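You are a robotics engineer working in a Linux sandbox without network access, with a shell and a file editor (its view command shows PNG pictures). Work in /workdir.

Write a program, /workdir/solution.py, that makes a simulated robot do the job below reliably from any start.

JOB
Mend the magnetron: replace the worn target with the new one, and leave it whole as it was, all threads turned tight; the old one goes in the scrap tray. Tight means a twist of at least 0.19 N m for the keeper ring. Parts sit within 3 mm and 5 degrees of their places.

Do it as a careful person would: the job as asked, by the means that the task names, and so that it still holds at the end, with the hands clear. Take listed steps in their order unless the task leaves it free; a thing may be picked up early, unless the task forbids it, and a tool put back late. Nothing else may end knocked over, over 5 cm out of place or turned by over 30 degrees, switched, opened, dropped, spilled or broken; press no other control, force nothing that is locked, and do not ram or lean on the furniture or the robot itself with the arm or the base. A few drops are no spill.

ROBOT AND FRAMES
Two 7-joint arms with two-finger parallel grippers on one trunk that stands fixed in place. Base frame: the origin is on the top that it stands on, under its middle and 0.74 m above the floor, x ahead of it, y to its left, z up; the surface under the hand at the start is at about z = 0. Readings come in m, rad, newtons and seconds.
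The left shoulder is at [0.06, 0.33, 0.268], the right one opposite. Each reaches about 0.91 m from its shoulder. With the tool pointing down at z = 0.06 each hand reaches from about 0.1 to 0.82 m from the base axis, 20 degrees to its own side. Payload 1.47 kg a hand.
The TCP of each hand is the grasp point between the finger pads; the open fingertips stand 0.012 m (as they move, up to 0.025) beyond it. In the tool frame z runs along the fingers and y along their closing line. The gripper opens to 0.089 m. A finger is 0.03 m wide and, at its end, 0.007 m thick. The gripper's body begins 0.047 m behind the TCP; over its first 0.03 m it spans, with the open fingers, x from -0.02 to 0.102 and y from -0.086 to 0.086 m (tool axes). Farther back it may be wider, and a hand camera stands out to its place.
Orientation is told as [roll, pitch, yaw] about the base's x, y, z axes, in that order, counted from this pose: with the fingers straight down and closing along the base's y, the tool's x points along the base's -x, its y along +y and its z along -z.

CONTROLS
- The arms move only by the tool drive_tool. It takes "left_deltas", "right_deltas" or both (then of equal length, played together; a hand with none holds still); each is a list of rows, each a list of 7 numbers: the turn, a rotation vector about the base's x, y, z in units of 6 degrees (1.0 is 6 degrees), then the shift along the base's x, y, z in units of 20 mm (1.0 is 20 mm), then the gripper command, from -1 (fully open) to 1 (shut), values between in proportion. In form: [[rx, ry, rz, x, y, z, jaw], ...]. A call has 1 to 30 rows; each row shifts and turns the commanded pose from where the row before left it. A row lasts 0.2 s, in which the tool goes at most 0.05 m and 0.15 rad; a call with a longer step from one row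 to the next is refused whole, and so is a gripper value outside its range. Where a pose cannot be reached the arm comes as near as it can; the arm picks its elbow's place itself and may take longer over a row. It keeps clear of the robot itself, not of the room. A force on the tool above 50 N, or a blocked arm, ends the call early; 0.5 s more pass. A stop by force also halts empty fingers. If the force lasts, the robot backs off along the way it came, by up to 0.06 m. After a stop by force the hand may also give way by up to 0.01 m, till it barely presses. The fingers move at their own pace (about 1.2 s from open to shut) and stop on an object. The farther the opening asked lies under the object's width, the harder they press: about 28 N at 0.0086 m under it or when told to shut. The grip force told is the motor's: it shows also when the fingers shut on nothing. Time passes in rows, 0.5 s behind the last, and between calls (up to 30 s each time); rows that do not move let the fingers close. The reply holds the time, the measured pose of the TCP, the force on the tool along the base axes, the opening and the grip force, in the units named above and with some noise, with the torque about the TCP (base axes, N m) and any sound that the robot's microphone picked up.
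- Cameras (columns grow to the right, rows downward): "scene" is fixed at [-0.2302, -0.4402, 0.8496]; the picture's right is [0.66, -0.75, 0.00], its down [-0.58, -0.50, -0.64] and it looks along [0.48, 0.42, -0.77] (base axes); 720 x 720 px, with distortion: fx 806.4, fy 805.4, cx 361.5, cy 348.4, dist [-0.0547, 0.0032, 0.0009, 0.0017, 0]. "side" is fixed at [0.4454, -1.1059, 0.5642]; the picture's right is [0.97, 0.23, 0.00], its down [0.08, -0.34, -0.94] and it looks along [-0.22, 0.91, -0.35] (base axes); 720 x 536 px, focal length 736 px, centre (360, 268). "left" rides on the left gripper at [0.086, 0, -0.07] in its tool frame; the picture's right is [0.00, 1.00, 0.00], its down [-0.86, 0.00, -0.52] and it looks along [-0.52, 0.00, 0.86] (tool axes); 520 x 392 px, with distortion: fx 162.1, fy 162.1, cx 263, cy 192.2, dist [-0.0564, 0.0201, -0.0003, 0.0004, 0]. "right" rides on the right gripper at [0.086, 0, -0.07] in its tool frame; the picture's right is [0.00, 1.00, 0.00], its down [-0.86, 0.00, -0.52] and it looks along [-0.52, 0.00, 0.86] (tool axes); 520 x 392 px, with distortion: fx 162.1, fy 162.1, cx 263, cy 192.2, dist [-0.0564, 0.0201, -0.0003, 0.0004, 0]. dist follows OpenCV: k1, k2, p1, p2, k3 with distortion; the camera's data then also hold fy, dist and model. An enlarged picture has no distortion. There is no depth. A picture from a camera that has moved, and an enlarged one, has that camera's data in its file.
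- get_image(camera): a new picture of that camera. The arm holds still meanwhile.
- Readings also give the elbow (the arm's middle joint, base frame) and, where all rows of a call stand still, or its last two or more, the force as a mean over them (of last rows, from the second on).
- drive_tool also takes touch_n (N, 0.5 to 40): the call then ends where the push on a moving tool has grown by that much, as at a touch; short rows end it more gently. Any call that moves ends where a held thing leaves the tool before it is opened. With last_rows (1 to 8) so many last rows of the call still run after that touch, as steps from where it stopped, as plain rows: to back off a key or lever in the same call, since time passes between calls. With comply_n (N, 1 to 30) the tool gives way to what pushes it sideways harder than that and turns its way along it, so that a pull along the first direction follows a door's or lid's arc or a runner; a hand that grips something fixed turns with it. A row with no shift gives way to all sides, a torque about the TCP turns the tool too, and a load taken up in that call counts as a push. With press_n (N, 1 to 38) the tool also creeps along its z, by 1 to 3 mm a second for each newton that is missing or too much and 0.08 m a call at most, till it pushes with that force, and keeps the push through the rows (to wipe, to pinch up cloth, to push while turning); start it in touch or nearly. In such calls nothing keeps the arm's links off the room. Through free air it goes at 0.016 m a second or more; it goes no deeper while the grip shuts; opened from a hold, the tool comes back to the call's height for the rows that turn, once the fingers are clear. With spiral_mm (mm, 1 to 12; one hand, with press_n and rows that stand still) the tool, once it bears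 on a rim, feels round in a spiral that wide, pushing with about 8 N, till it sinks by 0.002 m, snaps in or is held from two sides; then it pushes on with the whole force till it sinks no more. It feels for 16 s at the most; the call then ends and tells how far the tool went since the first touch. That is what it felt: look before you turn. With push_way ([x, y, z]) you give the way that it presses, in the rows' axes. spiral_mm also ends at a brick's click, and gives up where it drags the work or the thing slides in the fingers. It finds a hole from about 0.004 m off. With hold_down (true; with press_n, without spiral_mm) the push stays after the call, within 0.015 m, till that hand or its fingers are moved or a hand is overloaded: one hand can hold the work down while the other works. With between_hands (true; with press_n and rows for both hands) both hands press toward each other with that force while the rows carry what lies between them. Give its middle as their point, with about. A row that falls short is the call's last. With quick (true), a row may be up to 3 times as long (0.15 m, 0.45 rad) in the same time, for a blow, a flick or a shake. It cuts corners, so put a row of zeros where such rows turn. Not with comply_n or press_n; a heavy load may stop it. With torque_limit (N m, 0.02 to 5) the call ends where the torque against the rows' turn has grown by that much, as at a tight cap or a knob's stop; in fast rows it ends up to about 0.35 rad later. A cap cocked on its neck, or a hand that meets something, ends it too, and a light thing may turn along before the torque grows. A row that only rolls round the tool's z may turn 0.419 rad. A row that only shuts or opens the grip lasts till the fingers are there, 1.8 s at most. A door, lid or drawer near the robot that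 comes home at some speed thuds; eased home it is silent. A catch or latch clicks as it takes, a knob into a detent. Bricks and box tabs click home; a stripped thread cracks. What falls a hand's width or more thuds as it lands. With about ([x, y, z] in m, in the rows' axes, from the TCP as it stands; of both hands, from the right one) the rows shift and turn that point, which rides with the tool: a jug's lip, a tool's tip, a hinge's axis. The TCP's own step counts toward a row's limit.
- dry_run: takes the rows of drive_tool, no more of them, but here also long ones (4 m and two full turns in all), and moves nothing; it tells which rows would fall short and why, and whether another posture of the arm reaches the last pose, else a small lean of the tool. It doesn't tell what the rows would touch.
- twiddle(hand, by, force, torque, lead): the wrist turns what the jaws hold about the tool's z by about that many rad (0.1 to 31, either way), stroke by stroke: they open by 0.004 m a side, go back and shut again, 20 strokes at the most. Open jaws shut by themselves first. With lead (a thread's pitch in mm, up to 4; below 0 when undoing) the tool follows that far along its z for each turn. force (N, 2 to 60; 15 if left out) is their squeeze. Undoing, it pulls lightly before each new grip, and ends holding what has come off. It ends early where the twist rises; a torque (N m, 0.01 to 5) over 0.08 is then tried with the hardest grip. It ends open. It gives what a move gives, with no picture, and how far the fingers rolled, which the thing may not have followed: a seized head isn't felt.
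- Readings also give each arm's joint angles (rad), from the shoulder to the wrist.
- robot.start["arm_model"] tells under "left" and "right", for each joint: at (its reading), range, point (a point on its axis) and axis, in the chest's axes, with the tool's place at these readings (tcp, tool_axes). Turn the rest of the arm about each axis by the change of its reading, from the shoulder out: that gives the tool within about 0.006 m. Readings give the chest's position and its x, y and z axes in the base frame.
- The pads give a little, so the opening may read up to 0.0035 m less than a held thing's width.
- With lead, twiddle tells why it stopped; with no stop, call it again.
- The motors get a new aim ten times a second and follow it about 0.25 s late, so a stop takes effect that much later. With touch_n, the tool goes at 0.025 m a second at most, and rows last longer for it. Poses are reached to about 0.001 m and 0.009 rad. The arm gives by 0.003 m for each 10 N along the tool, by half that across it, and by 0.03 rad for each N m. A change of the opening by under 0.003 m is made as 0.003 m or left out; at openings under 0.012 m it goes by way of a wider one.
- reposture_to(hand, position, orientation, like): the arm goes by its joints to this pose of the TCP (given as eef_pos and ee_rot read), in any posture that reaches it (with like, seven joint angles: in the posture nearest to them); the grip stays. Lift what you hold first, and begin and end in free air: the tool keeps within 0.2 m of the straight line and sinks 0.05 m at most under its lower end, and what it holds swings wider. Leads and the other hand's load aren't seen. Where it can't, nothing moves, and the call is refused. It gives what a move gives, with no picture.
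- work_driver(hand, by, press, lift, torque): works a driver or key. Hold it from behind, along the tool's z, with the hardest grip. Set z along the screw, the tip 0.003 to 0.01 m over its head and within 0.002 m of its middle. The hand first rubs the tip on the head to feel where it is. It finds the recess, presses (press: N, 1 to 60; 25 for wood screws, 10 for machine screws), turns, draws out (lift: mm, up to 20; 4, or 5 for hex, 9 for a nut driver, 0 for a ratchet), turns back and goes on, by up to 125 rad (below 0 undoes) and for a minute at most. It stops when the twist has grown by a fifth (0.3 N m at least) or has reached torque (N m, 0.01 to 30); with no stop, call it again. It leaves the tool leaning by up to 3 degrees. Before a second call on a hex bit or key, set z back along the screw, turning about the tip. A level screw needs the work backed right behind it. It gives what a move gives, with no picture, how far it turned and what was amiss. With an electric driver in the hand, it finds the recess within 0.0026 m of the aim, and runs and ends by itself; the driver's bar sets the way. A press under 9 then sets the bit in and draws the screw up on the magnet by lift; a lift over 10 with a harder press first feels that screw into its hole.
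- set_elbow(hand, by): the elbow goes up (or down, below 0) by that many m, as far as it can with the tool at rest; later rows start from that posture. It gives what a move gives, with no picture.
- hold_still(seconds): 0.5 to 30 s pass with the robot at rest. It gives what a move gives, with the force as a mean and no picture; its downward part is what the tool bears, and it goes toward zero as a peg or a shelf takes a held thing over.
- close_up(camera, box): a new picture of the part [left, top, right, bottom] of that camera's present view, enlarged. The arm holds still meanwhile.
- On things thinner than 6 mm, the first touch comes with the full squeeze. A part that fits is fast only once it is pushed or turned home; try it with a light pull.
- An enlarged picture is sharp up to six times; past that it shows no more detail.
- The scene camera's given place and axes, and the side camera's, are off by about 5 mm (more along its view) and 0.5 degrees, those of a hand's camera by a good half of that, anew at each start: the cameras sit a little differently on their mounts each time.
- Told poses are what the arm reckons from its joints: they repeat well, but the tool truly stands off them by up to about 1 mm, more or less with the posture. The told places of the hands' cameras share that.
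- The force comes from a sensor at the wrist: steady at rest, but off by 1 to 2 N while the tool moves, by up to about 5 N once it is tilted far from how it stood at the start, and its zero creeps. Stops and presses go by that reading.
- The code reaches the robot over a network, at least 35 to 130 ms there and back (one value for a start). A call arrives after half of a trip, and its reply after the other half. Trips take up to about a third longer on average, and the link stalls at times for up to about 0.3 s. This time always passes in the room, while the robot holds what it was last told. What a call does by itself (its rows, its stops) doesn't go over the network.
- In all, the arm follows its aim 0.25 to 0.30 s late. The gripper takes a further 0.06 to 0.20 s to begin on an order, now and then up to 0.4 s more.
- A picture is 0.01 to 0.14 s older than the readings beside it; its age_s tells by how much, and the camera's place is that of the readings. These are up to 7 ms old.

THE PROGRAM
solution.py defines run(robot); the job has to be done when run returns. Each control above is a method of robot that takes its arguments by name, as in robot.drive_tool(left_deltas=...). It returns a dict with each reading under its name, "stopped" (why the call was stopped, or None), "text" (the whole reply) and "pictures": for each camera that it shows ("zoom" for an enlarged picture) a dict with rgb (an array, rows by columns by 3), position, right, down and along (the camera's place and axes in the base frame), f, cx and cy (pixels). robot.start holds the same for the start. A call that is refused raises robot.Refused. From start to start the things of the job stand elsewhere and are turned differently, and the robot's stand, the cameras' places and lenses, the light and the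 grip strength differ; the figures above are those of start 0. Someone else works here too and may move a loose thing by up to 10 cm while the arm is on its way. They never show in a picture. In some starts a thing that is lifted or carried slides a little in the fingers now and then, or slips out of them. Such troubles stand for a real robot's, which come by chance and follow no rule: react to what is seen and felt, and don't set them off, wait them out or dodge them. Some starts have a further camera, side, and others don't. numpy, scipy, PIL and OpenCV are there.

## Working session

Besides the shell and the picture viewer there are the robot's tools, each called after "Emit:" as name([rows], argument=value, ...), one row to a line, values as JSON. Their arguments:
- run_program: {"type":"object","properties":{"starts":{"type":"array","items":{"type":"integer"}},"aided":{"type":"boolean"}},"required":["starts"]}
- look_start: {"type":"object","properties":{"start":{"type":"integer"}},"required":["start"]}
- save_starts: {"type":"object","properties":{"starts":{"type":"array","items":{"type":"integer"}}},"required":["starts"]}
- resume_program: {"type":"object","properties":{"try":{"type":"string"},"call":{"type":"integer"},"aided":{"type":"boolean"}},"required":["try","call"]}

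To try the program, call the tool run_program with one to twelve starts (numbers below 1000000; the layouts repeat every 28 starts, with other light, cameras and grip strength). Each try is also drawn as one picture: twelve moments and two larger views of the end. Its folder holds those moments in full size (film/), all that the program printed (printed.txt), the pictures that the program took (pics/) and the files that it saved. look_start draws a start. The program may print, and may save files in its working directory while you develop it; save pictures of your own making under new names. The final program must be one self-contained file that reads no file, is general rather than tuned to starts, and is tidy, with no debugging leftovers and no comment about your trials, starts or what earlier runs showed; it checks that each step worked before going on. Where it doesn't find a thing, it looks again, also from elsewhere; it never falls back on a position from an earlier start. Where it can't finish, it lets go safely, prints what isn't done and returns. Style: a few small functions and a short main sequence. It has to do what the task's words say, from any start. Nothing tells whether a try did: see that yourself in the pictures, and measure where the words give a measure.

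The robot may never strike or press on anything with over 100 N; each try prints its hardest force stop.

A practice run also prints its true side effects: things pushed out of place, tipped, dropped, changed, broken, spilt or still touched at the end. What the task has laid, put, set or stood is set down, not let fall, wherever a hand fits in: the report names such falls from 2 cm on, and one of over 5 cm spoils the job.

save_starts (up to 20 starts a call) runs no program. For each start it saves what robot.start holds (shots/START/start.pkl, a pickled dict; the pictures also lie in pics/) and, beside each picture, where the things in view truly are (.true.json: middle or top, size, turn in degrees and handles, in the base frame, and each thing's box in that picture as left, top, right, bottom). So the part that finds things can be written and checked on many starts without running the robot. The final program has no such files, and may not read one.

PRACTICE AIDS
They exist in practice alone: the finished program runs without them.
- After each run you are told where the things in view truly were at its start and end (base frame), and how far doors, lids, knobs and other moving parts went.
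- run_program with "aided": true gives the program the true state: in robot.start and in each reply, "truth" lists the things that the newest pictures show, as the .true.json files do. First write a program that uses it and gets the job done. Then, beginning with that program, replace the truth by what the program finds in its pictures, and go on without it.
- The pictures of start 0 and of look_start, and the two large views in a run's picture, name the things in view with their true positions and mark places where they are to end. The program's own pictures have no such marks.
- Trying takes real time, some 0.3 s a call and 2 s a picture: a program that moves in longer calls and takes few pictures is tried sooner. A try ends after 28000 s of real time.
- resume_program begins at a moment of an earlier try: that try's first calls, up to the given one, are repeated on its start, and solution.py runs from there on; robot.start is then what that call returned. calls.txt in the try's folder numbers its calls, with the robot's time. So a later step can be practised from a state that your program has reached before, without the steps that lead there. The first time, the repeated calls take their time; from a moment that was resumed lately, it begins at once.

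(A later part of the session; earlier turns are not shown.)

Emit:
run_program(starts=[0,2,5,6,7,8,9,11,16,21,23,26], aided=true)

```text
start 0: the program ran to its end; ended at 526 s after 405 calls; force stops 0; side effects: none; picture: runs/016_start0/film.png
truly, at the start (base frame, m): new target middle [0.067, -0.162, 0.029], turned -67.0 degrees; chimney middle [0.21, -0.02, 0.087], turned -90.0 degrees; ground shield middle [0.21, -0.02, 0.057], turned -90.0 degrees; shutter middle [0.21, -0.045, 0.116], turned -90.0 degrees; head scrap top [0.215, 0.18, 0.004], turned -90.0 degrees; leaflet middle [0.502, -0.114, 0.133], turned -93.0 degrees; scrap tray middle [0.215, 0.18, 0.013], turned -90.0 degrees; glove box middle [0.515, 0.4, 0.035], turned -86.0 degrees; target stand middle [0.067, -0.162, 0.013], turned -67.0 degrees
truly, at the end (base frame, m): new target middle [0.21, -0.02, 0.063], turned -82.0 degrees; chimney middle [0.21, -0.02, 0.087], turned -90.0 degrees; ground shield middle [0.21, -0.02, 0.057], turned -91.0 degrees; shutter middle [0.21, -0.045, 0.116], turned -91.0 degrees; worn target middle [0.218, 0.177, 0.007], turned -149.0 degrees; head scrap top [0.215, 0.18, 0.004], turned -90.0 degrees; target stand middle [0.067, -0.162, 0.013], turned -67.0 degrees; leaflet middle [0.502, -0.114, 0.133], turned -93.0 degrees; scrap tray middle [0.215, 0.18, 0.013], turned -90.0 degrees
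4 -0.1] True
== seat shutter (pic 79)
   505.4 l p=[0.2102, -0.0865, 0.1639] r=[0.004, 0.0, -3.129] F=[0.3, 0.1, -0.6] T=[-0.06, 0.04, -0.01] w=0.022 g=28.0 
   508.2 l p=[0.2099, -0.0867, 0.1458] r=[0.004, 0.0, -3.129] F=[0.4, 0.0, 0.3] T=[-0.03, 0.04, -0.01] w=0.022 g=27.7 touch_n=4 stopped in row 11 (left hand): the force on the tool changed by as much as was asked; the commanded pose now lies on the row's line, as far along as t
short of seat 1.5 [0.2 0.1 0.1]
== touched down shutter (pic 80)
truth shutter [ 0.21   -0.0865  0.102 ] 90 tilt 0 off [ 0.2 -0.4 -0.5] True
   510.8 l p=[0.2099, -0.0867, 0.1458] r=[0.003, 0.0, -3.138] F=[0.3, -0.1, 0.3] T=[0.0, 0.05, -0.01] w=0.038 g=0.0 
   511.8 l p=[0.2095, -0.0858, 0.1764] r=[0.005, 0.0, -3.138] F=[0.2, -0.1, -0.1] T=[0.02, 0.03, -0.02] w=0.038 g=0.0 
== before push shutter (pic 81)
truth shutter [ 0.21   -0.0855  0.101 ] 90 tilt 2 off [0.  0.5 0. ] True
   513.5 l p=[0.2095, -0.0857, 0.176] r=[0.005, 0.0, -3.138] F=[0.2, -0.1, 0.1] T=[0.02, 0.04, -0.01] w=0.0 g=22.4 
   515.5 l p=[0.2099, -0.0864, 0.1565] r=[0.005, 0.0, -3.138] F=[0.0, 0.1, 1.1] T=[-0.02, 0.04, 0.0] w=0.0 g=22.0 touch_n=3.0 stopped in row 6 (left hand): the force on the tool changed by as much as was asked; the commanded pose now lies on the row's line, as far along as th
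   516.5 l p=[0.21, -0.0868, 0.1563] r=[0.007, 0.0, -3.138] F=[0.0, 0.4, 4.1] T=[-0.02, 0.09, -0.01] w=0.0 g=22.0 
   517.5 l p=[0.2101, -0.0867, 0.1562] r=[0.008, 0.0, -3.138] F=[-0.6, 0.5, 7.5] T=[-0.03, 0.11, 0.0] w=0.0 g=21.8 
   518.5 l p=[0.2102, -0.087, 0.1562] r=[0.008, 0.0, -3.138] F=[-1.7, 2.1, 11.5] T=[0.08, 0.11, 0.0] w=0.0 g=21.3 
   519.5 l p=[0.2103, -0.0872, 0.1561] r=[0.007, 0.0, -3.138] F=[-2.3, 3.8, 15.4] T=[0.14, 0.16, 0.01] w=0.0 g=22.8 
   520.5 l p=[0.21, -0.0872, 0.155] r=[0.007, 0.0, -3.138] F=[-3.3, 6.5, 18.1] T=[0.18, 0.14, 0.0] w=0.0 g=21.8 heard: snap
   521.6 l p=[0.2098, -0.086, 0.1552] r=[0.005, -0.002, -3.138] F=[0.1, -0.2, 1.5] T=[-0.01, 0.06, -0.02] w=0.0 g=22.8 
   523.4 l p=[0.2098, -0.0861, 0.1552] r=[0.005, -0.002, -3.138] F=[0.2, -0.1, 0.5] T=[0.0, 0.04, -0.01] w=0.038 g=0.1 
   524.6 l p=[0.21, -0.0862, 0.176] r=[0.005, -0.002, -3.138] F=[0.3, 0.0, 0.0] T=[-0.01, 0.05, -0.01] w=0.038 g=0.1 
== fitted shutter (pic 82)
truth shutter [ 0.2093 -0.0855  0.101 ] 89 tilt 0 off [-0.7  0.5  0. ] True
   526.1 l p=[0.2101, -0.085, 0.2499] r=[0.005, -0.002, -3.138] F=[0.2, 0.0, -0.1] T=[0.0, 0.04, -0.01] w=0.038 g=0.1 
== end (pic 83)
DONE

start 2: the program ran to its end; ended at 277 s after 201 calls; force stops 0; side effects: head scrap is still touched; head worn was dropped, not set down; picture: runs/016_start2/film.png
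truly, at the start (base frame, m): new target middle [0.07, -0.175, 0.029], turned -68.0 degrees; chimney middle [0.21, -0.02, 0.087], turned -90.0 degrees; ground shield middle [0.21, -0.02, 0.057], turned -90.0 degrees; shutter middle [0.21, -0.045, 0.116], turned -90.0 degrees; head scrap top [0.215, 0.18, 0.004], turned -90.0 degrees; leaflet middle [0.505, -0.057, 0.133], turned -103.0 degrees; scrap tray middle [0.215, 0.18, 0.013], turned -90.0 degrees; glove box middle [0.515, 0.4, 0.035], turned -86.0 degrees
truly, at the end (base frame, m): new target middle [0.07, -0.175, 0.029], turned -68.0 degrees; chimney middle [0.259, -0.211, 0.012], turned -90.0 degrees; keeper ring middle [0.335, -0.051, 0.008], turned 161.0 degrees; ground shield middle [0.33, 0.224, 0.025], turned -90.0 degrees; shutter middle [0.335, 0.098, 0.015], turned -60.0 degrees; worn target middle [0.205, 0.147, 0.007], turned -89.0 degrees; head scrap top [0.22, 0.177, 0.004], turned -91.0 degrees; scrap tray middle [0.22, 0.177, 0.013], turned -91.0 degrees; target stand middle [0.07, -0.175, 0.013], turned -68.0 degrees; leaflet middle [0.505, -0.057, 0.133], turned -103.0 degrees; glove box middle [0.515, 0.4, 0.035], turned -86.0 degrees
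0.0545 g=0.0 touch_n=5 stopped in row 10 (left hand): the force on the tool changed by as much as was asked; the commanded pose now lies on the row's line, as far along as t
TOUCHED
stance worn target [0.202 0.148 0.031] 2.07 lean 0 0.0 0.042
   259.3 l p=[0.2013, 0.1482, 0.1752] r=[0.002, 0.0, 2.074] F=[0.1, 0.3, 0.3] T=[-0.04, 0.01, 0.01] w=0.0545 g=0.1 
   260.9 l p=[0.2017, 0.1478, 0.0814] r=[0.002, -0.004, 2.074] F=[0.0, 0.0, 0.4] T=[0.0, 0.0, 0.03] w=0.0545 g=0.1 
== before grasp worn target (pic 35)
truth worn target [0.202 0.148 0.004] 92 tilt 0 off [0. 0. 0.] True
   263.5 l p=[0.2022, 0.1479, 0.0466] r=[0.004, 0.0, 2.074] F=[0.2, -0.3, 0.7] T=[-0.01, 0.03, 0.02] w=0.0545 g=0.1 touch_n=5 stopped in row 10 (left hand): the force on the tool changed by as much as was asked; the commanded pose now lies on the row's line, as far along as t
TOUCHED
stance worn target [0.202 0.148 0.031] 2.07 lean 0 0.0 0.042
   265.4 l p=[0.2019, 0.1487, 0.1745] r=[0.002, 0.0, 2.074] F=[0.7, 0.0, 0.2] T=[0.01, 0.09, 0.02] w=0.0545 g=0.0 
   267.1 l p=[0.202, 0.148, 0.0816] r=[0.002, -0.002, 2.074] F=[0.7, -0.1, 0.2] T=[0.0, 0.08, 0.02] w=0.0545 g=0.0 
== before grasp worn target (pic 36)
truth worn target [0.203 0.147 0.004] 92 tilt 0 off [ 1. -1.  0.] True
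   267.9 l p=[0.2032, 0.1471, 0.0817] r=[0.002, 0.0, 2.074] F=[0.2, 0.0, 0.4] T=[0.01, 0.02, 0.01] w=0.0545 g=0.1 
   270.4 l p=[0.203, 0.1468, 0.0463] r=[0.005, 0.002, 2.074] F=[0.8, 0.1, 2.2] T=[-0.01, 0.05, 0.02] w=0.0545 g=0.1 touch_n=5 stopped in row 10 (left hand): the force on the tool changed by as much as was asked; the commanded pose now lies on the row's line, as far along as t
TOUCHED
stance worn target [0.203 0.147 0.031] 2.07 lean 0 0.0 0.041
   272.3 l p=[0.2025, 0.1474, 0.1749] r=[0.002, 0.0, 2.074] F=[0.1, 0.1, 0.0] T=[0.0, 0.01, 0.01] w=0.0545 g=0.0 
   273.9 l p=[0.203, 0.147, 0.0819] r=[0.002, -0.002, 2.074] F=[0.1, -0.1, 0.7] T=[0.03, 0.02, 0.03] w=0.0545 g=0.1 
== before grasp worn target (pic 37)
truth worn target [0.204 0.147 0.004] 92 tilt 0 off [1. 0. 0.] True
   274.8 l p=[0.2042, 0.1469, 0.0816] r=[0.002, 0.0, 2.074] F=[0.1, -0.5, 0.6] T=[0.08, 0.02, 0.01] w=0.0545 g=0.0 
   277.3 l p=[0.2037, 0.1468, 0.0467] r=[0.003, 0.0, 2.074] F=[0.0, 0.5, 2.0] T=[-0.02, 0.08, 0.0] w=0.0545 g=0.3 touch_n=5 stopped in row 10 (left hand): the force on the tool changed by as much as was asked; the commanded pose now lies on the row's line, as far along as t
TOUCHED
FAILED could not grasp the worn target

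start 5: the program ran to its end; ended at 285 s after 190 calls; force stops 0; side effects: head worn was dropped, not set down; picture: runs/016_start5/film.png
truly, at the start (base frame, m): new target middle [0.322, 0.069, 0.029], turned -124.0 degrees; chimney middle [0.26, 0.23, 0.087], turned -90.0 degrees; ground shield middle [0.26, 0.23, 0.057], turned -90.0 degrees; shutter middle [0.26, 0.205, 0.116], turned -90.0 degrees; head scrap top [0.265, 0.43, 0.004], turned -90.0 degrees; target stand middle [0.322, 0.069, 0.013], turned -124.0 degrees; scrap tray middle [0.265, 0.43, 0.013], turned -90.0 degrees; leaflet middle [0.498, 0.254, 0.133], turned -84.0 degrees; glove box middle [0.565, 0.65, 0.035], turned -86.0 degrees
truly, at the end (base frame, m): new target middle [0.322, 0.069, 0.029], turned -124.0 degrees; chimney middle [0.26, -0.026, 0.012], turned -90.0 degrees; ground shield middle [0.37, -0.05, 0.025], turned -90.0 degrees; shutter middle [0.15, 0.064, 0.015], turned -90.0 degrees; worn target middle [0.294, 0.326, 0.009], turned -30.0 degrees; head scrap top [0.265, 0.43, 0.004], turned -90.0 degrees; scrap tray middle [0.265, 0.43, 0.013], turned -90.0 degrees; leaflet middle [0.498, 0.254, 0.133], turned -84.0 degrees; target stand middle [0.322, 0.069, 0.013], turned -124.0 degrees; glove box middle [0.565, 0.65, 0.035], turned -86.0 degrees
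0.26  0.23  0.087] 2.07 lean 0 0.0 0.022
   263.2 l p=[0.2603, 0.2301, 0.1753] r=[-0.002, 0.002, 2.08] F=[0.0, 0.0, 0.2] T=[0.0, 0.0, 0.0] w=0.054 g=0.0 
   264.7 l p=[0.26, 0.2302, 0.1076] r=[-0.003, -0.002, 2.082] F=[-0.2, 0.1, 0.7] T=[-0.01, -0.03, 0.0] w=0.054 g=0.0 
== before grasp worn target (pic 29)
truth worn target [0.26 0.23 0.06] 90 tilt 0 off [0. 0. 0.] True
   266.5 l p=[0.2605, 0.2296, 0.0864] r=[-0.003, -0.002, 2.082] F=[-0.2, 0.2, 0.4] T=[-0.02, -0.05, 0.01] w=0.054 g=0.0 touch_n=5 
   267.5 l p=[0.2605, 0.2296, 0.0866] r=[-0.005, 0.0, 2.082] F=[-0.2, 0.1, 0.4] T=[-0.01, -0.05, 0.01] w=0.054 g=0.0 
   268.6 l p=[0.259, 0.2299, 0.0866] r=[-0.005, 0.0, 2.082] F=[-0.2, 0.4, 0.4] T=[-0.06, -0.04, 0.0] w=0.054 g=0.1 
   269.6 l p=[0.26, 0.2304, 0.0865] r=[-0.003, 0.0, 2.082] F=[-0.1, 0.1, 0.6] T=[-0.02, -0.03, 0.0] w=0.054 g=0.0 
   271.3 l p=[0.2595, 0.2302, 0.0866] r=[0.002, 0.0, 2.082] F=[-2.8, -3.3, 0.6] T=[-0.13, 0.04, -0.01] w=0.0375 g=28.2 
== gripped worn target (pic 30)
truth worn target [0.26 0.23 0.06] 90 tilt 0 off [0. 0. 0.] True
   272.6 l p=[0.2607, 0.2302, 0.0965] r=[-0.003, -0.002, 2.082] F=[-0.3, 0.1, 0.0] T=[-0.02, -0.04, 0.0] w=0.0375 g=28.3 
== lifted worn target (pic 31)
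truth worn target [0.262 0.23  0.07 ] 90 tilt 0 off [ 0.7 -0.1  0.1] True
stance worn target [0.265 0.43  0.031] 2.07 lean 0.0 0.0 0.05
   275.8 l p=[0.2817, 0.3748, 0.1537] r=[-0.002, 0.004, 2.082] F=[-0.2, 0.1, 0.4] T=[0.0, -0.03, 0.0] w=0.0 g=21.5 heard: thud | stopped in row 12 (left hand): the held thing left the tool; the commanded pose is now the measured one
RETRY worn target the part left the fingers
== dropped worn target (pic 32)
   278.0 l p=[0.2817, 0.3748, 0.1537] r=[-0.002, 0.0, 2.08] F=[0.1, 0.2, 0.4] T=[-0.02, 0.02, 0.0] w=0.0535 g=0.1 
   279.6 l p=[0.2817, 0.3747, 0.2508] r=[-0.005, 0.002, 2.08] F=[-0.3, 0.2, 0.2] T=[0.0, -0.05, 0.0] w=0.0535 g=0.0 
now at {'name': 'worn target', 'centre': [0.294, 0.326, 0.009], 'size': [0.038, 0.038, 0.006], 'yaw': -30.0, 'tilt': 20, 'foot_top_z': [-0.003, 0.021]} True
stance worn target [0.294 0.326 0.033] 1.55 lean 0 0.03 0.018
   281.7 l p=[0.2937, 0.3257, 0.1751] r=[-0.002, -0.002, 1.543] F=[0.0, 0.3, 0.9] T=[-0.04, -0.01, 0.01] w=0.0535 g=0.1 
   284.4 l p=[0.2936, 0.3261, 0.0823] r=[0.002, -0.002, 1.546] F=[-0.3, 0.2, 0.5] T=[-0.03, -0.06, 0.01] w=0.0535 g=0.1 
== before grasp worn target (pic 34)
truth worn target [0.294 0.326 0.006] 150 tilt 20 off [0. 0. 0.] True
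FAILED worn target lies tilted

start 6: the program ran to its end; ended at 282 s after 195 calls; force stops 0; side effects: head scrap is still touched; head worn was dropped, not set down; picture: runs/016_start6/film.png
truly, at the start (base frame, m): new target middle [0.156, 0.172, 0.029], turned -115.0 degrees; chimney middle [0.26, 0.23, 0.087], turned -90.0 degrees; ground shield middle [0.26, 0.23, 0.057], turned -90.0 degrees; shutter middle [0.26, 0.205, 0.116], turned -90.0 degrees; head scrap top [0.265, 0.43, 0.004], turned -90.0 degrees; leaflet middle [0.497, 0.24, 0.133], turned -100.0 degrees; scrap tray middle [0.265, 0.43, 0.013], turned -90.0 degrees; glove box middle [0.565, 0.65, 0.035], turned -86.0 degrees; wash bottle middle [0.567, -0.336, 0.115], turned 60.0 degrees
truly, at the end (base frame, m): new target middle [0.156, 0.172, 0.029], turned -115.0 degrees; chimney middle [0.296, -0.025, 0.012], turned -90.0 degrees; ground shield middle [0.36, 0.53, 0.025], turned -91.0 degrees; shutter middle [0.17, 0.045, 0.015], turned -90.0 degrees; worn target middle [0.278, 0.394, 0.007], turned -78.0 degrees; head scrap top [0.266, 0.43, 0.004], turned -90.0 degrees; scrap tray middle [0.266, 0.43, 0.013], turned -90.0 degrees; target stand middle [0.156, 0.172, 0.013], turned -115.0 degrees; leaflet middle [0.497, 0.24, 0.133], turned -100.0 degrees; glove box middle [0.565, 0.65, 0.035], turned -86.0 degrees
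ue
   262.6 l p=[0.2776, 0.3941, 0.0475] r=[-0.002, 0.002, 2.072] F=[0.6, -0.8, 1.2] T=[0.04, 0.06, 0.03] w=0.0536 g=0.3 touch_n=5 stopped in row 9 (left hand): the force on the tool changed by as much as was asked; the commanded pose now lies on the row's line, as far along as th
TOUCHED
stance worn target [0.277 0.394 0.031] 2.07 lean 0 0.0 0.049
   264.4 l p=[0.2766, 0.394, 0.1752] r=[-0.003, 0.002, 2.072] F=[0.8, -0.2, 0.6] T=[0.06, 0.1, 0.01] w=0.0536 g=0.1 
   266.0 l p=[0.2763, 0.3937, 0.0817] r=[-0.002, 0.0, 2.072] F=[0.9, -0.5, 0.5] T=[0.09, 0.13, 0.01] w=0.0536 g=0.0 
== before grasp worn target (pic 35)
truth worn target [0.278 0.394 0.004] 102 tilt 0 off [1. 0. 0.] True
   266.9 l p=[0.2778, 0.3941, 0.0812] r=[-0.003, 0.0, 2.072] F=[0.4, -0.4, 0.2] T=[0.09, 0.07, 0.03] w=0.0536 g=0.0 
   269.3 l p=[0.2778, 0.3939, 0.0473] r=[0.0, 0.002, 2.072] F=[0.1, -0.6, 1.1] T=[0.07, 0.11, 0.01] w=0.0536 g=0.3 touch_n=5 stopped in row 9 (left hand): the force on the tool changed by as much as was asked; the commanded pose now lies on the row's line, as far along as th
TOUCHED
stance worn target [0.278 0.394 0.031] 2.07 lean 0 0.0 0.05
   271.4 l p=[0.2778, 0.3939, 0.1749] r=[-0.003, 0.0, 2.072] F=[0.6, -0.4, 0.1] T=[0.08, 0.1, 0.01] w=0.0536 g=0.0 
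   273.0 l p=[0.2772, 0.3943, 0.0816] r=[-0.002, 0.0, 2.072] F=[0.6, -0.5, 0.3] T=[0.09, 0.08, 0.02] w=0.0536 g=0.0 
== before grasp worn target (pic 36)
truth worn target [0.278 0.394 0.004] 102 tilt 0 off [0. 0. 0.] True
   275.5 l p=[0.2786, 0.3942, 0.0476] r=[0.0, 0.002, 2.072] F=[0.2, -0.6, 1.1] T=[0.07, 0.09, 0.01] w=0.0536 g=0.7 touch_n=5 stopped in row 10 (left hand): the force on the tool changed by as much as was asked; the commanded pose now lies on the row's line, as far along as t
TOUCHED
stance worn target [0.278 0.394 0.031] 2.07 lean 0 0.0 0.05
   277.4 l p=[0.2772, 0.3936, 0.1747] r=[-0.003, 0.0, 2.072] F=[0.5, -0.5, 0.0] T=[0.1, 0.07, 0.01] w=0.0536 g=0.0 
   279.0 l p=[0.2777, 0.3934, 0.0814] r=[-0.002, 0.0, 2.072] F=[0.3, -0.4, 0.1] T=[0.09, 0.05, 0.02] w=0.0536 g=0.0 
== before grasp worn target (pic 37)
truth worn target [0.278 0.394 0.004] 102 tilt 0 off [0. 0. 0.] True
   281.5 l p=[0.2787, 0.3942, 0.0473] r=[-0.002, 0.002, 2.072] F=[0.7, -0.1, 1.5] T=[0.09, 0.09, 0.01] w=0.0536 g=0.1 touch_n=5 stopped in row 9 (left hand): the force on the tool changed by as much as was asked; the commanded pose now lies on the row's line, as far along as th
TOUCHED
FAILED could not grasp the worn target

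start 7: the program ran to its end; ended at 547 s after 453 calls; force stops 0; side effects: none; picture: runs/016_start7/film.png
truly, at the start (base frame, m): new target middle [0.242, -0.319, 0.029], turned -110.0 degrees; chimney middle [0.21, -0.12, 0.087], turned -90.0 degrees; ground shield middle [0.21, -0.12, 0.057], turned -90.0 degrees; shutter middle [0.21, -0.145, 0.116], turned -90.0 degrees; head scrap top [0.215, 0.08, 0.004], turned -90.0 degrees; leaflet middle [0.457, -0.358, 0.133], turned -70.0 degrees; wash bottle middle [0.517, -0.686, 0.115], turned 60.0 degrees; target stand middle [0.242, -0.319, 0.013], turned -110.0 degrees; scrap tray middle [0.215, 0.08, 0.013], turned -90.0 degrees
truly, at the end (base frame, m): new target middle [0.21, -0.12, 0.063], turned -140.0 degrees; chimney middle [0.21, -0.12, 0.087], turned -90.0 degrees; ground shield middle [0.21, -0.12, 0.057], turned -91.0 degrees; shutter middle [0.209, -0.146, 0.116], turned -89.0 degrees; worn target middle [0.215, 0.08, 0.007], turned -90.0 degrees; head scrap top [0.215, 0.08, 0.004], turned -90.0 degrees; target stand middle [0.242, -0.319, 0.013], turned -110.0 degrees; leaflet middle [0.457, -0.358, 0.133], turned -70.0 degrees; scrap tray middle [0.215, 0.08, 0.013], turned -90.0 degrees
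7.3 
   524.7 l p=[0.2086, -0.1856, 0.1643] r=[0.0, -0.002, -3.117] F=[-0.1, 0.0, -1.2] T=[-0.03, 0.02, -0.01] w=0.0221 g=27.7 
   528.1 l p=[0.2088, -0.1861, 0.146] r=[0.0, -0.002, -3.117] F=[0.3, 0.1, 0.1] T=[-0.05, 0.06, -0.01] w=0.0221 g=27.6 touch_n=4 stopped in row 12 (left hand): the force on the tool changed by as much as was asked; the commanded pose now lies on the row's line, as far along as t
short of seat 1.7 [ 0.   0.1 -0.1]
== touched down shutter (pic 70)
truth shutter [ 0.2097 -0.1865  0.102 ] 91 tilt 1 off [-0.4 -0.4 -0.7] True
   530.8 l p=[0.2088, -0.1861, 0.146] r=[0.0, -0.002, -3.117] F=[0.0, 0.1, -0.3] T=[-0.02, 0.04, 0.0] w=0.0379 g=0.1 
   531.8 l p=[0.2087, -0.1854, 0.176] r=[0.0, -0.002, -3.117] F=[-0.2, -0.2, -0.5] T=[0.02, 0.0, -0.01] w=0.0379 g=0.1 
== before push shutter (pic 71)
truth shutter [ 0.2097 -0.1855  0.101 ] 91 tilt 2 off [-0.3  0.5  0. ] True
   533.6 l p=[0.2088, -0.1855, 0.176] r=[0.0, -0.002, -3.117] F=[-0.1, -0.1, -0.4] T=[0.01, 0.02, -0.01] w=0.0 g=23.0 
   535.7 l p=[0.2089, -0.1867, 0.1567] r=[0.0, -0.002, -3.117] F=[-0.1, 0.1, 0.6] T=[0.03, 0.0, 0.0] w=0.0 g=22.9 touch_n=3.0 stopped in row 6 (left hand): the force on the tool changed by as much as was asked; the commanded pose now lies on the row's line, as far along as th
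   536.8 l p=[0.2087, -0.1867, 0.1566] r=[0.002, 0.0, -3.117] F=[0.2, 0.5, 3.4] T=[0.04, 0.02, 0.01] w=0.0 g=22.1 
   537.8 l p=[0.2087, -0.1867, 0.1566] r=[0.003, 0.002, -3.115] F=[0.6, 1.5, 6.7] T=[0.06, 0.01, -0.01] w=0.0 g=21.9 
   538.9 l p=[0.2087, -0.1869, 0.1565] r=[0.003, 0.002, -3.117] F=[0.2, 3.2, 10.2] T=[0.14, 0.03, -0.01] w=0.0 g=21.9 
   539.9 l p=[0.2087, -0.1871, 0.1564] r=[0.003, 0.002, -3.117] F=[-0.3, 4.8, 13.6] T=[0.21, 0.04, -0.02] w=0.0 g=22.5 
   541.0 l p=[0.2088, -0.1871, 0.1553] r=[0.003, 0.002, -3.117] F=[-1.6, 5.8, 17.3] T=[0.25, 0.08, 0.0] w=0.0 g=22.7 heard: snap
   542.2 l p=[0.2088, -0.1863, 0.1552] r=[0.0, -0.002, -3.117] F=[0.3, -0.3, 0.6] T=[0.02, 0.02, -0.02] w=0.0 g=21.8 
   543.9 l p=[0.2085, -0.1859, 0.1549] r=[0.0, -0.002, -3.117] F=[0.0, -0.1, -0.3] T=[0.01, 0.02, 0.0] w=0.0379 g=0.1 
   545.1 l p=[0.2085, -0.1858, 0.1759] r=[0.002, -0.002, -3.117] F=[-0.1, -0.2, -0.4] T=[0.02, 0.02, 0.0] w=0.0379 g=0.1 
== fitted shutter (pic 72)
truth shutter [ 0.2097 -0.1865  0.101 ] 91 tilt 0 off [-0.3 -0.5  0. ] True
   546.7 l p=[0.208, -0.1858, 0.2494] r=[0.002, -0.002, -3.117] F=[0.0, -0.3, -0.2] T=[0.02, 0.01, -0.01] w=0.0379 g=0.0 
== end (pic 73)
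DONE

start 8: the program ran to its end; ended at 242 s after 173 calls; force stops 0; side effects: head worn was dropped, not set down; picture: runs/016_start8/film.png
truly, at the start (base frame, m): new target middle [0.194, -0.143, 0.029], turned -52.0 degrees; chimney middle [0.21, -0.02, 0.087], turned -90.0 degrees; ground shield middle [0.21, -0.02, 0.057], turned -90.0 degrees; shutter middle [0.21, -0.045, 0.116], turned -90.0 degrees; head scrap top [0.215, 0.18, 0.004], turned -90.0 degrees; leaflet middle [0.506, 0.014, 0.133], turned -98.0 degrees; scrap tray middle [0.215, 0.18, 0.013], turned -90.0 degrees; target stand middle [0.194, -0.143, 0.013], turned -52.0 degrees; glove box middle [0.515, 0.4, 0.035], turned -86.0 degrees
truly, at the end (base frame, m): new target middle [0.194, -0.143, 0.029], turned -52.0 degrees; chimney middle [0.28, -0.216, 0.012], turned -90.0 degrees; keeper ring middle [0.1, 0.06, 0.008], turned -22.0 degrees; ground shield middle [0.325, 0.23, 0.025], turned -91.0 degrees; shutter middle [0.331, 0.096, 0.015], turned -30.0 degrees; worn target middle [0.306, -0.041, 0.003], turned -118.0 degrees; head scrap top [0.215, 0.18, 0.004], turned -90.0 degrees; target stand middle [0.194, -0.143, 0.013], turned -52.0 degrees; leaflet middle [0.506, 0.014, 0.133], turned -98.0 degrees; scrap tray middle [0.215, 0.18, 0.013], turned -90.0 degrees
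0594, 0.0257] r=[0.0, -0.002, -2.635] F=[0.3, -0.3, -0.3] T=[0.03, 0.04, 0.0] w=0.0671 g=0.0 
   222.9 l p=[0.1001, 0.0608, 0.0754] r=[0.002, -0.001, -2.637] F=[0.4, 0.0, -0.5] T=[0.0, 0.07, -0.01] w=0.0671 g=0.0 
== set down keeper ring (pic 28)
truth keeper ring [0.1    0.06   0.0005] 158 tilt 0 off [ 0.  -0.2  0.5] True
stance worn target [ 0.21  -0.02   0.087] 2.07 lean 0 0.0 0.022
   227.2 l p=[0.21, -0.0204, 0.1748] r=[0.0, -0.005, 2.075] F=[0.3, 0.0, -0.2] T=[-0.01, 0.05, 0.0] w=0.0542 g=0.1 
   228.7 l p=[0.2099, -0.0196, 0.1077] r=[0.0, -0.005, 2.077] F=[0.6, 0.0, -0.3] T=[-0.02, 0.08, 0.0] w=0.0542 g=0.2 
== before grasp worn target (pic 29)
truth worn target [ 0.21 -0.02  0.06] 90 tilt 0 off [0. 0. 0.] True
   230.4 l p=[0.2101, -0.0198, 0.0862] r=[0.0, -0.005, 2.077] F=[0.4, 0.0, -0.2] T=[-0.01, 0.06, 0.0] w=0.0542 g=0.1 touch_n=5 
   232.0 l p=[0.2101, -0.0199, 0.0865] r=[-0.002, 0.002, 2.079] F=[0.3, -0.2, -0.1] T=[0.0, 0.05, 0.0] w=0.0374 g=27.8 
== gripped worn target (pic 30)
truth worn target [ 0.21 -0.02  0.06] 90 tilt 0 off [ 0.  0. -0.] True
   233.3 l p=[0.2098, -0.0195, 0.0965] r=[-0.002, 0.002, 2.079] F=[0.2, -0.1, -0.8] T=[0.0, 0.02, -0.01] w=0.0374 g=27.8 
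== lifted worn target (pic 31)
truth worn target [ 0.21  -0.019  0.07 ] 90 tilt 0 off [ 0.3  0.6 -0. ] True
stance worn target [0.218 0.177 0.031] 2.07 lean 0.0 0.0 0.021
   234.8 l p=[0.2105, 0.0042, 0.1533] r=[-0.002, 0.003, 2.077] F=[0.3, 0.0, -0.6] T=[0.01, 0.05, -0.01] w=0.0 g=8.2 stopped in row 5 (left hand): the held thing left the tool; the commanded pose is now the measured one
RETRY worn target the part left the fingers
== dropped worn target (pic 32)
   236.7 l p=[0.2105, 0.0042, 0.1531] r=[-0.002, 0.002, 2.077] F=[0.2, -0.3, -0.4] T=[0.04, 0.03, 0.0] w=0.0534 g=0.0 
   238.3 l p=[0.2104, 0.0046, 0.2501] r=[-0.002, 0.003, 2.079] F=[0.5, 0.0, -0.6] T=[0.0, 0.08, 0.0] w=0.0534 g=0.1 
now at {'name': 'worn target', 'centre': [0.306, -0.041, 0.003], 'size': [0.038, 0.038, 0.006], 'yaw': -118.0, 'tilt': 180, 'foot_top_z': [0.0, 0.006]} True
stance worn target [ 0.306 -0.041  0.027] 2.59 lean 0 0.19 0.016
   240.3 l p=[0.3071, -0.0408, 0.1748] r=[0.0, 0.002, 2.601] F=[0.5, 0.0, -0.1] T=[-0.01, 0.07, 0.0] w=0.0534 g=0.0 
   241.9 l p=[0.3061, -0.0409, 0.0823] r=[0.0, 0.002, 2.597] F=[0.3, -0.3, -0.4] T=[0.04, 0.05, 0.0] w=0.0534 g=0.0 
== before grasp worn target (pic 34)
truth worn target [ 0.306 -0.041  0.   ] 62 tilt 180 off [0. 0. 0.] True
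FAILED worn target lies tilted

start 9: the program ran to its end; ended at 534 s after 384 calls; force stops 0; side effects: none; picture: runs/016_start9/film.png
truly, at the start (base frame, m): new target middle [0.132, -0.033, 0.029], turned -85.0 degrees; chimney middle [0.26, 0.13, 0.087], turned -90.0 degrees; ground shield middle [0.26, 0.13, 0.057], turned -90.0 degrees; shutter middle [0.26, 0.105, 0.116], turned -90.0 degrees; head scrap top [0.265, 0.33, 0.004], turned -90.0 degrees; leaflet middle [0.528, 0.098, 0.133], turned -85.0 degrees; glove box middle [0.565, 0.55, 0.035], turned -86.0 degrees; scrap tray middle [0.265, 0.33, 0.013], turned -90.0 degrees
truly, at the end (base frame, m): new target middle [0.26, 0.13, 0.063], turned -100.0 degrees; chimney middle [0.26, 0.13, 0.087], turned -90.0 degrees; ground shield middle [0.26, 0.13, 0.057], turned -92.0 degrees; shutter middle [0.26, 0.105, 0.116], turned -90.0 degrees; worn target middle [0.28, 0.33, 0.007], turned -90.0 degrees; head scrap top [0.265, 0.33, 0.004], turned -90.0 degrees; target stand middle [0.132, -0.033, 0.013], turned -85.0 degrees; leaflet middle [0.528, 0.098, 0.133], turned -85.0 degrees; scrap tray middle [0.265, 0.33, 0.013], turned -90.0 degrees
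.4] T=[-0.08, -0.04, 0.0] w=0.022 g=28.3 
   513.2 l p=[0.2594, 0.0638, 0.1636] r=[0.002, -0.002, -3.115] F=[-0.3, 0.2, -1.5] T=[-0.06, -0.05, 0.0] w=0.022 g=28.2 
   516.1 l p=[0.2593, 0.064, 0.1451] r=[0.002, 0.0, -3.115] F=[0.0, 1.0, -0.3] T=[-0.1, -0.02, 0.01] w=0.022 g=28.3 touch_n=4 stopped in row 11 (left hand): the force on the tool changed by as much as was asked; the commanded pose now lies on the row's line, as far along as t
short of seat 1.3 [-0.1  0.7 -0.2]
== touched down shutter (pic 68)
truth shutter [0.2597 0.0635 0.102 ] 91 tilt 0 off [-0.1 -0.6 -0.3] True
   518.6 l p=[0.2594, 0.064, 0.145] r=[0.002, 0.0, -3.115] F=[-0.1, 0.5, -0.4] T=[-0.08, -0.02, 0.01] w=0.038 g=0.1 
   519.6 l p=[0.2592, 0.0641, 0.1762] r=[0.002, 0.0, -3.115] F=[-0.1, 0.0, -0.3] T=[0.0, -0.03, -0.01] w=0.038 g=0.0 
== before push shutter (pic 69)
truth shutter [0.26   0.0645 0.101 ] 90 tilt 2 off [0.  0.5 0. ] True
   521.3 l p=[0.2593, 0.0641, 0.1762] r=[0.002, 0.0, -3.115] F=[-0.1, -0.1, -0.3] T=[0.0, -0.03, -0.01] w=0.0 g=22.5 
   523.3 l p=[0.259, 0.0638, 0.157] r=[0.002, 0.0, -3.115] F=[0.1, -0.3, 1.1] T=[-0.04, -0.05, 0.0] w=0.0 g=22.4 touch_n=3.0 stopped in row 6 (left hand): the force on the tool changed by as much as was asked; the commanded pose now lies on the row's line, as far along as th
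   524.4 l p=[0.2592, 0.0633, 0.1566] r=[0.004, 0.0, -3.115] F=[-0.8, -0.2, 3.8] T=[-0.04, -0.03, 0.01] w=0.0 g=22.2 
   525.4 l p=[0.2592, 0.0628, 0.1564] r=[0.003, 0.002, -3.116] F=[-0.9, 0.6, 8.1] T=[0.0, -0.03, 0.01] w=0.0 g=22.5 
   526.4 l p=[0.2594, 0.0626, 0.1564] r=[0.003, 0.0, -3.116] F=[-4.6, 1.6, 12.9] T=[0.02, 0.11, 0.03] w=0.0 g=22.0 
   527.4 l p=[0.2594, 0.0624, 0.1563] r=[0.003, 0.0, -3.116] F=[-3.6, 3.6, 14.9] T=[0.08, 0.09, 0.03] w=0.0 g=22.3 
   528.5 l p=[0.2591, 0.0629, 0.1553] r=[0.002, -0.002, -3.115] F=[-7.5, 4.5, 18.3] T=[0.09, 0.11, 0.04] w=0.0 g=21.7 heard: snap
   529.7 l p=[0.2588, 0.0637, 0.1552] r=[0.002, -0.002, -3.115] F=[0.0, 0.0, 0.4] T=[-0.09, -0.07, 0.0] w=0.0 g=22.3 
   531.3 l p=[0.2588, 0.0637, 0.1552] r=[0.002, 0.0, -3.115] F=[-0.1, 0.1, -0.8] T=[-0.03, -0.03, 0.01] w=0.038 g=0.1 
   532.5 l p=[0.2592, 0.0637, 0.1764] r=[0.002, 0.0, -3.114] F=[-0.3, 0.3, -0.3] T=[-0.07, -0.05, 0.0] w=0.038 g=0.2 
== fitted shutter (pic 70)
truth shutter [0.26   0.0645 0.101 ] 90 tilt 0 off [0.  0.5 0. ] True
   534.0 l p=[0.2585, 0.0642, 0.2501] r=[0.002, 0.0, -3.114] F=[0.0, 0.2, -0.7] T=[-0.04, -0.02, 0.0] w=0.038 g=0.0 
== end (pic 71)
DONE

start 11: the program ran to its end; ended at 7 s after 1 calls; force stops 0; side effects: none; picture: runs/016_start11/film.png
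truly, at the start (base frame, m): new target middle [0.077, -0.121, 0.029], turned -111.0 degrees; chimney middle [0.21, -0.07, 0.087], turned -90.0 degrees; ground shield middle [0.21, -0.07, 0.057], turned -90.0 degrees; shutter middle [0.21, -0.095, 0.116], turned -90.0 degrees; head scrap top [0.215, 0.13, 0.004], turned -90.0 degrees; leaflet middle [0.445, -0.259, 0.133], turned -107.0 degrees; wash bottle middle [0.517, -0.636, 0.115], turned 60.0 degrees; scrap tray middle [0.215, 0.13, 0.013], turned -90.0 degrees
truly, at the end (base frame, m): new target middle [0.077, -0.121, 0.029], turned -111.0 degrees; chimney middle [0.21, -0.07, 0.087], turned -90.0 degrees; ground shield middle [0.21, -0.07, 0.057], turned -90.0 degrees; shutter middle [0.21, -0.095, 0.116], turned -90.0 degrees; head scrap top [0.215, 0.13, 0.004], turned -90.0 degrees; leaflet middle [0.445, -0.259, 0.133], turned -107.0 degrees; scrap tray middle [0.215, 0.13, 0.013], turned -90.0 degrees
   6.6 r p=[0.0932, -0.8011, 0.3396] r=[0.002, 0.0, -1.428] F=[0.3, 0.2, 0.1] T=[-0.02, 0.03, 0.0] w=0.0888 g=0.1 right hand out of reach, approached as far as the arm can: row 30 (row 30: joint 7 at its end (1 is at the shoulder); short by 0.017 m and 0.052 rad)
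FAILED the arm did not get there

start 16: the program ran to its end; ended at 35 s after 17 calls; force stops 0; side effects: none; picture: runs/016_start16/film.png
truly, at the start (base frame, m): new target middle [0.207, -0.378, 0.029], turned -82.0 degrees; chimney middle [0.16, -0.17, 0.087], turned -90.0 degrees; ground shield middle [0.16, -0.17, 0.057], turned -90.0 degrees; shutter middle [0.16, -0.195, 0.116], turned -90.0 degrees; head scrap top [0.165, 0.03, 0.004], turned -90.0 degrees; leaflet middle [0.355, -0.364, 0.133], turned -90.0 degrees; target stand middle [0.207, -0.378, 0.013], turned -82.0 degrees; glove box middle [0.465, 0.25, 0.035], turned -86.0 degrees; wash bottle middle [0.467, -0.736, 0.115], turned 60.0 degrees
truly, at the end (base frame, m): new target middle [0.207, -0.378, 0.029], turned -82.0 degrees; chimney middle [0.16, -0.17, 0.087], turned -90.0 degrees; ground shield middle [0.16, -0.17, 0.057], turned -90.0 degrees; shutter middle [0.16, -0.195, 0.116], turned -90.0 degrees; head scrap top [0.165, 0.03, 0.004], turned -90.0 degrees; scrap tray middle [0.165, 0.03, 0.013], turned -90.0 degrees; target stand middle [0.207, -0.378, 0.013], turned -82.0 degrees; leaflet middle [0.355, -0.364, 0.133], turned -90.0 degrees
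   5.5 r p=[0.0598, -0.8507, 0.3394] r=[-0.002, 0.0, -1.232] F=[0.0, -0.3, -0.3] T=[0.04, 0.01, 0.0] w=0.0888 g=0.1 head pan, tilt: [-0.237, 1.204]
== survey (pic 1)
   8.5 l p=[0.2794, 0.17, 0.31] r=[-0.003, 0.0, 0.002] F=[0.0, -0.3, 0.2] T=[0.04, 0.0, 0.0] w=0.0888 g=0.1 head pan, tilt: [-0.237, 1.204]
   14.1 l p=[0.2802, 0.1696, 0.3098] r=[0.0, -0.002, -3.14] F=[-0.2, -0.3, 0.0] T=[0.05, -0.04, 0.0] w=0.0888 g=0.1 head pan, tilt: [-0.237, 1.204]
   20.1 l p=[0.28, -0.15, 0.3099] r=[-0.003, -0.005, 3.141] F=[0.5, -0.4, 0.6] T=[0.05, 0.07, -0.01] w=0.0888 g=0.1 head pan, tilt: [-0.237, 1.204]
   25.6 l p=[0.2797, -0.15, 0.3106] r=[0.0, -0.004, -0.005] F=[0.2, -0.2, 0.0] T=[0.03, 0.03, 0.0] w=0.0888 g=0.0 head pan, tilt: [-0.237, 1.204]
== calibrate (pic 5)
   28.9 l p=[0.1598, -0.1698, 0.1799] r=[0.0, -0.002, 0.366] F=[0.6, 0.0, -0.1] T=[0.0, 0.09, -0.01] w=0.0888 g=0.0 head pan, tilt: [-0.237, 1.204]
   32.8 l p=[0.1596, -0.1702, 0.22] r=[0.0, -0.002, 1.154] F=[0.2, 0.0, 0.0] T=[-0.01, 0.03, 0.0] w=0.0888 g=0.0 left hand out of reach, approached as far as the arm can: row 11 (row 11: the arm would meet the other arm; short by 0.0 m and 0.105 rad) | head pan, 
   33.7 l p=[0.1596, -0.1702, 0.2199] r=[0.0, -0.002, 1.152] F=[0.1, 0.1, 0.1] T=[-0.01, 0.01, 0.0] w=0.0888 g=0.0 left hand out of reach, approached as far as the arm can: row 1 (row 1: the arm would meet the other arm; short by 0.0 m and 0.14 rad) | head pan, til
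   34.7 l p=[0.1596, -0.1702, 0.2199] r=[0.0, -0.002, 1.152] F=[0.3, 0.0, 0.0] T=[-0.01, 0.05, 0.0] w=0.0888 g=0.1 left hand out of reach, approached as far as the arm can: row 1 (row 1: the arm would meet the other arm; short by 0.003 m and 0.14 rad) | head pan, t
FAILED the arm did not get there

start 21: the program ran to its end; ended at 270 s after 191 calls; force stops 0; side effects: none; picture: runs/016_start21/film.png
truly, at the start (base frame, m): new target middle [0.173, -0.243, 0.029], turned -114.0 degrees; chimney middle [0.21, -0.02, 0.087], turned -90.0 degrees; ground shield middle [0.21, -0.02, 0.057], turned -90.0 degrees; shutter middle [0.21, -0.045, 0.116], turned -90.0 degrees; head scrap top [0.215, 0.18, 0.004], turned -90.0 degrees; leaflet middle [0.541, -0.138, 0.133], turned -89.0 degrees; target stand middle [0.173, -0.243, 0.013], turned -114.0 degrees
truly, at the end (base frame, m): 
67] r=[-0.004, 0.0, 2.072] F=[-0.2, 0.0, -0.3] T=[0.0, -0.03, 0.0] w=0.0673 g=0.1 touch_n=5 
   243.8 l p=[0.2097, -0.0203, 0.1068] r=[-0.004, 0.002, 2.072] F=[-0.1, -0.1, -0.3] T=[0.01, -0.01, 0.0] w=0.0 g=23.0 
WRONG WIDTH
   245.8 l p=[0.2097, -0.0202, 0.1067] r=[-0.004, 0.002, 2.072] F=[-0.2, 0.1, -0.2] T=[-0.02, -0.03, 0.0] w=0.0669 g=0.0 
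stance keeper ring [ 0.21  -0.02   0.107] 2.07 lean 0 0.0 0.034
   247.3 l p=[0.2098, -0.02, 0.1755] r=[-0.003, 0.004, 2.072] F=[-0.6, -0.3, 0.0] T=[0.04, -0.08, 0.0] w=0.0669 g=0.0 
   248.3 l p=[0.2098, -0.0202, 0.1357] r=[-0.004, 0.0, 2.07] F=[-0.3, -0.2, 0.2] T=[0.03, -0.05, 0.01] w=0.0669 g=0.1 
== before grasp keeper ring (pic 33)
truth keeper ring [ 0.21   -0.02    0.0815] 108 tilt 0 off [0. 0. 0.] False
   250.2 l p=[0.2097, -0.0198, 0.2503] r=[-0.003, 0.002, 2.072] F=[-0.3, -0.1, -0.8] T=[0.01, -0.05, 0.0] w=0.0669 g=0.1 
== search (pic 34)
   252.1 l p=[0.2099, -0.0202, 0.1352] r=[-0.004, 0.0, 2.07] F=[-0.2, -0.2, -0.5] T=[0.03, -0.03, 0.0] w=0.0669 g=0.2 
   254.0 l p=[0.2099, -0.0199, 0.1071] r=[-0.004, 0.0, 2.072] F=[-0.4, -0.1, -0.4] T=[0.01, -0.06, 0.0] w=0.0669 g=0.1 touch_n=5 
   256.0 l p=[0.2101, -0.0198, 0.107] r=[-0.004, 0.0, 2.072] F=[-0.2, -0.3, -0.4] T=[0.04, -0.02, 0.01] w=0.0 g=22.4 
WRONG WIDTH
   258.0 l p=[0.2101, -0.0198, 0.1069] r=[-0.004, 0.0, 2.072] F=[-0.2, -0.2, -0.4] T=[0.02, -0.04, 0.0] w=0.0673 g=0.0 
stance keeper ring [ 0.21  -0.02   0.107] 2.07 lean 0 0.0 0.034
   259.6 l p=[0.2096, -0.0195, 0.1749] r=[-0.004, 0.002, 2.072] F=[-0.2, 0.3, -0.7] T=[-0.05, -0.03, 0.0] w=0.0673 g=0.2 
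   260.6 l p=[0.2099, -0.0198, 0.1357] r=[-0.004, 0.0, 2.072] F=[0.1, -0.1, -0.4] T=[0.01, 0.01, 0.01] w=0.0673 g=0.0 
== before grasp keeper ring (pic 35)
truth keeper ring [ 0.21   -0.02    0.0815] 108 tilt 0 off [0. 0. 0.] False
   262.5 l p=[0.2101, -0.0196, 0.2505] r=[-0.004, 0.002, 2.072] F=[-0.1, -0.2, -0.3] T=[0.03, 0.0, 0.01] w=0.0673 g=0.0 
== search (pic 36)
   264.4 l p=[0.2099, -0.0196, 0.1356] r=[-0.004, -0.002, 2.072] F=[-0.2, -0.5, -0.3] T=[0.06, -0.03, 0.0] w=0.0673 g=0.1 
   266.3 l p=[0.2097, -0.0201, 0.107] r=[-0.003, 0.0, 2.07] F=[-0.5, -0.4, -0.4] T=[0.05, -0.07, 0.01] w=0.0673 g=0.0 touch_n=5 
   268.3 l p=[0.2098, -0.0203, 0.1071] r=[-0.004, 0.0, 2.072] F=[-0.5, -0.2, -0.4] T=[0.03, -0.07, 0.0] w=0.0 g=22.7 
WRONG WIDTH
   270.3 l p=[0.2097, -0.0203, 0.107] r=[-0.003, 0.0, 2.07] F=[-0.4, -0.2, -0.2] T=[0.02, -0.06, 0.01] w=0.0673 g=0.1 
FAILED could not grasp the keeper ring

start 23: the program ran to its end; ended at 314 s after 227 calls; force stops 0; side effects: none; picture: runs/016_start23/film.png
truly, at the start (base frame, m): new target middle [0.333, -0.213, 0.029], turned -128.0 degrees; chimney middle [0.21, -0.02, 0.087], turned -90.0 degrees; ground shield middle [0.21, -0.02, 0.057], turned -90.0 degrees; shutter middle [0.21, -0.045, 0.116], turned -90.0 degrees; head scrap top [0.215, 0.18, 0.004], turned -90.0 degrees; leaflet middle [0.529, -0.16, 0.133], turned -89.0 degrees; target stand middle [0.333, -0.213, 0.013], turned -128.0 degrees; scrap tray middle [0.215, 0.18, 0.013], turned -90.0 degrees; wash bottle middle [0.517, -0.586, 0.115], turned 60.0 degrees
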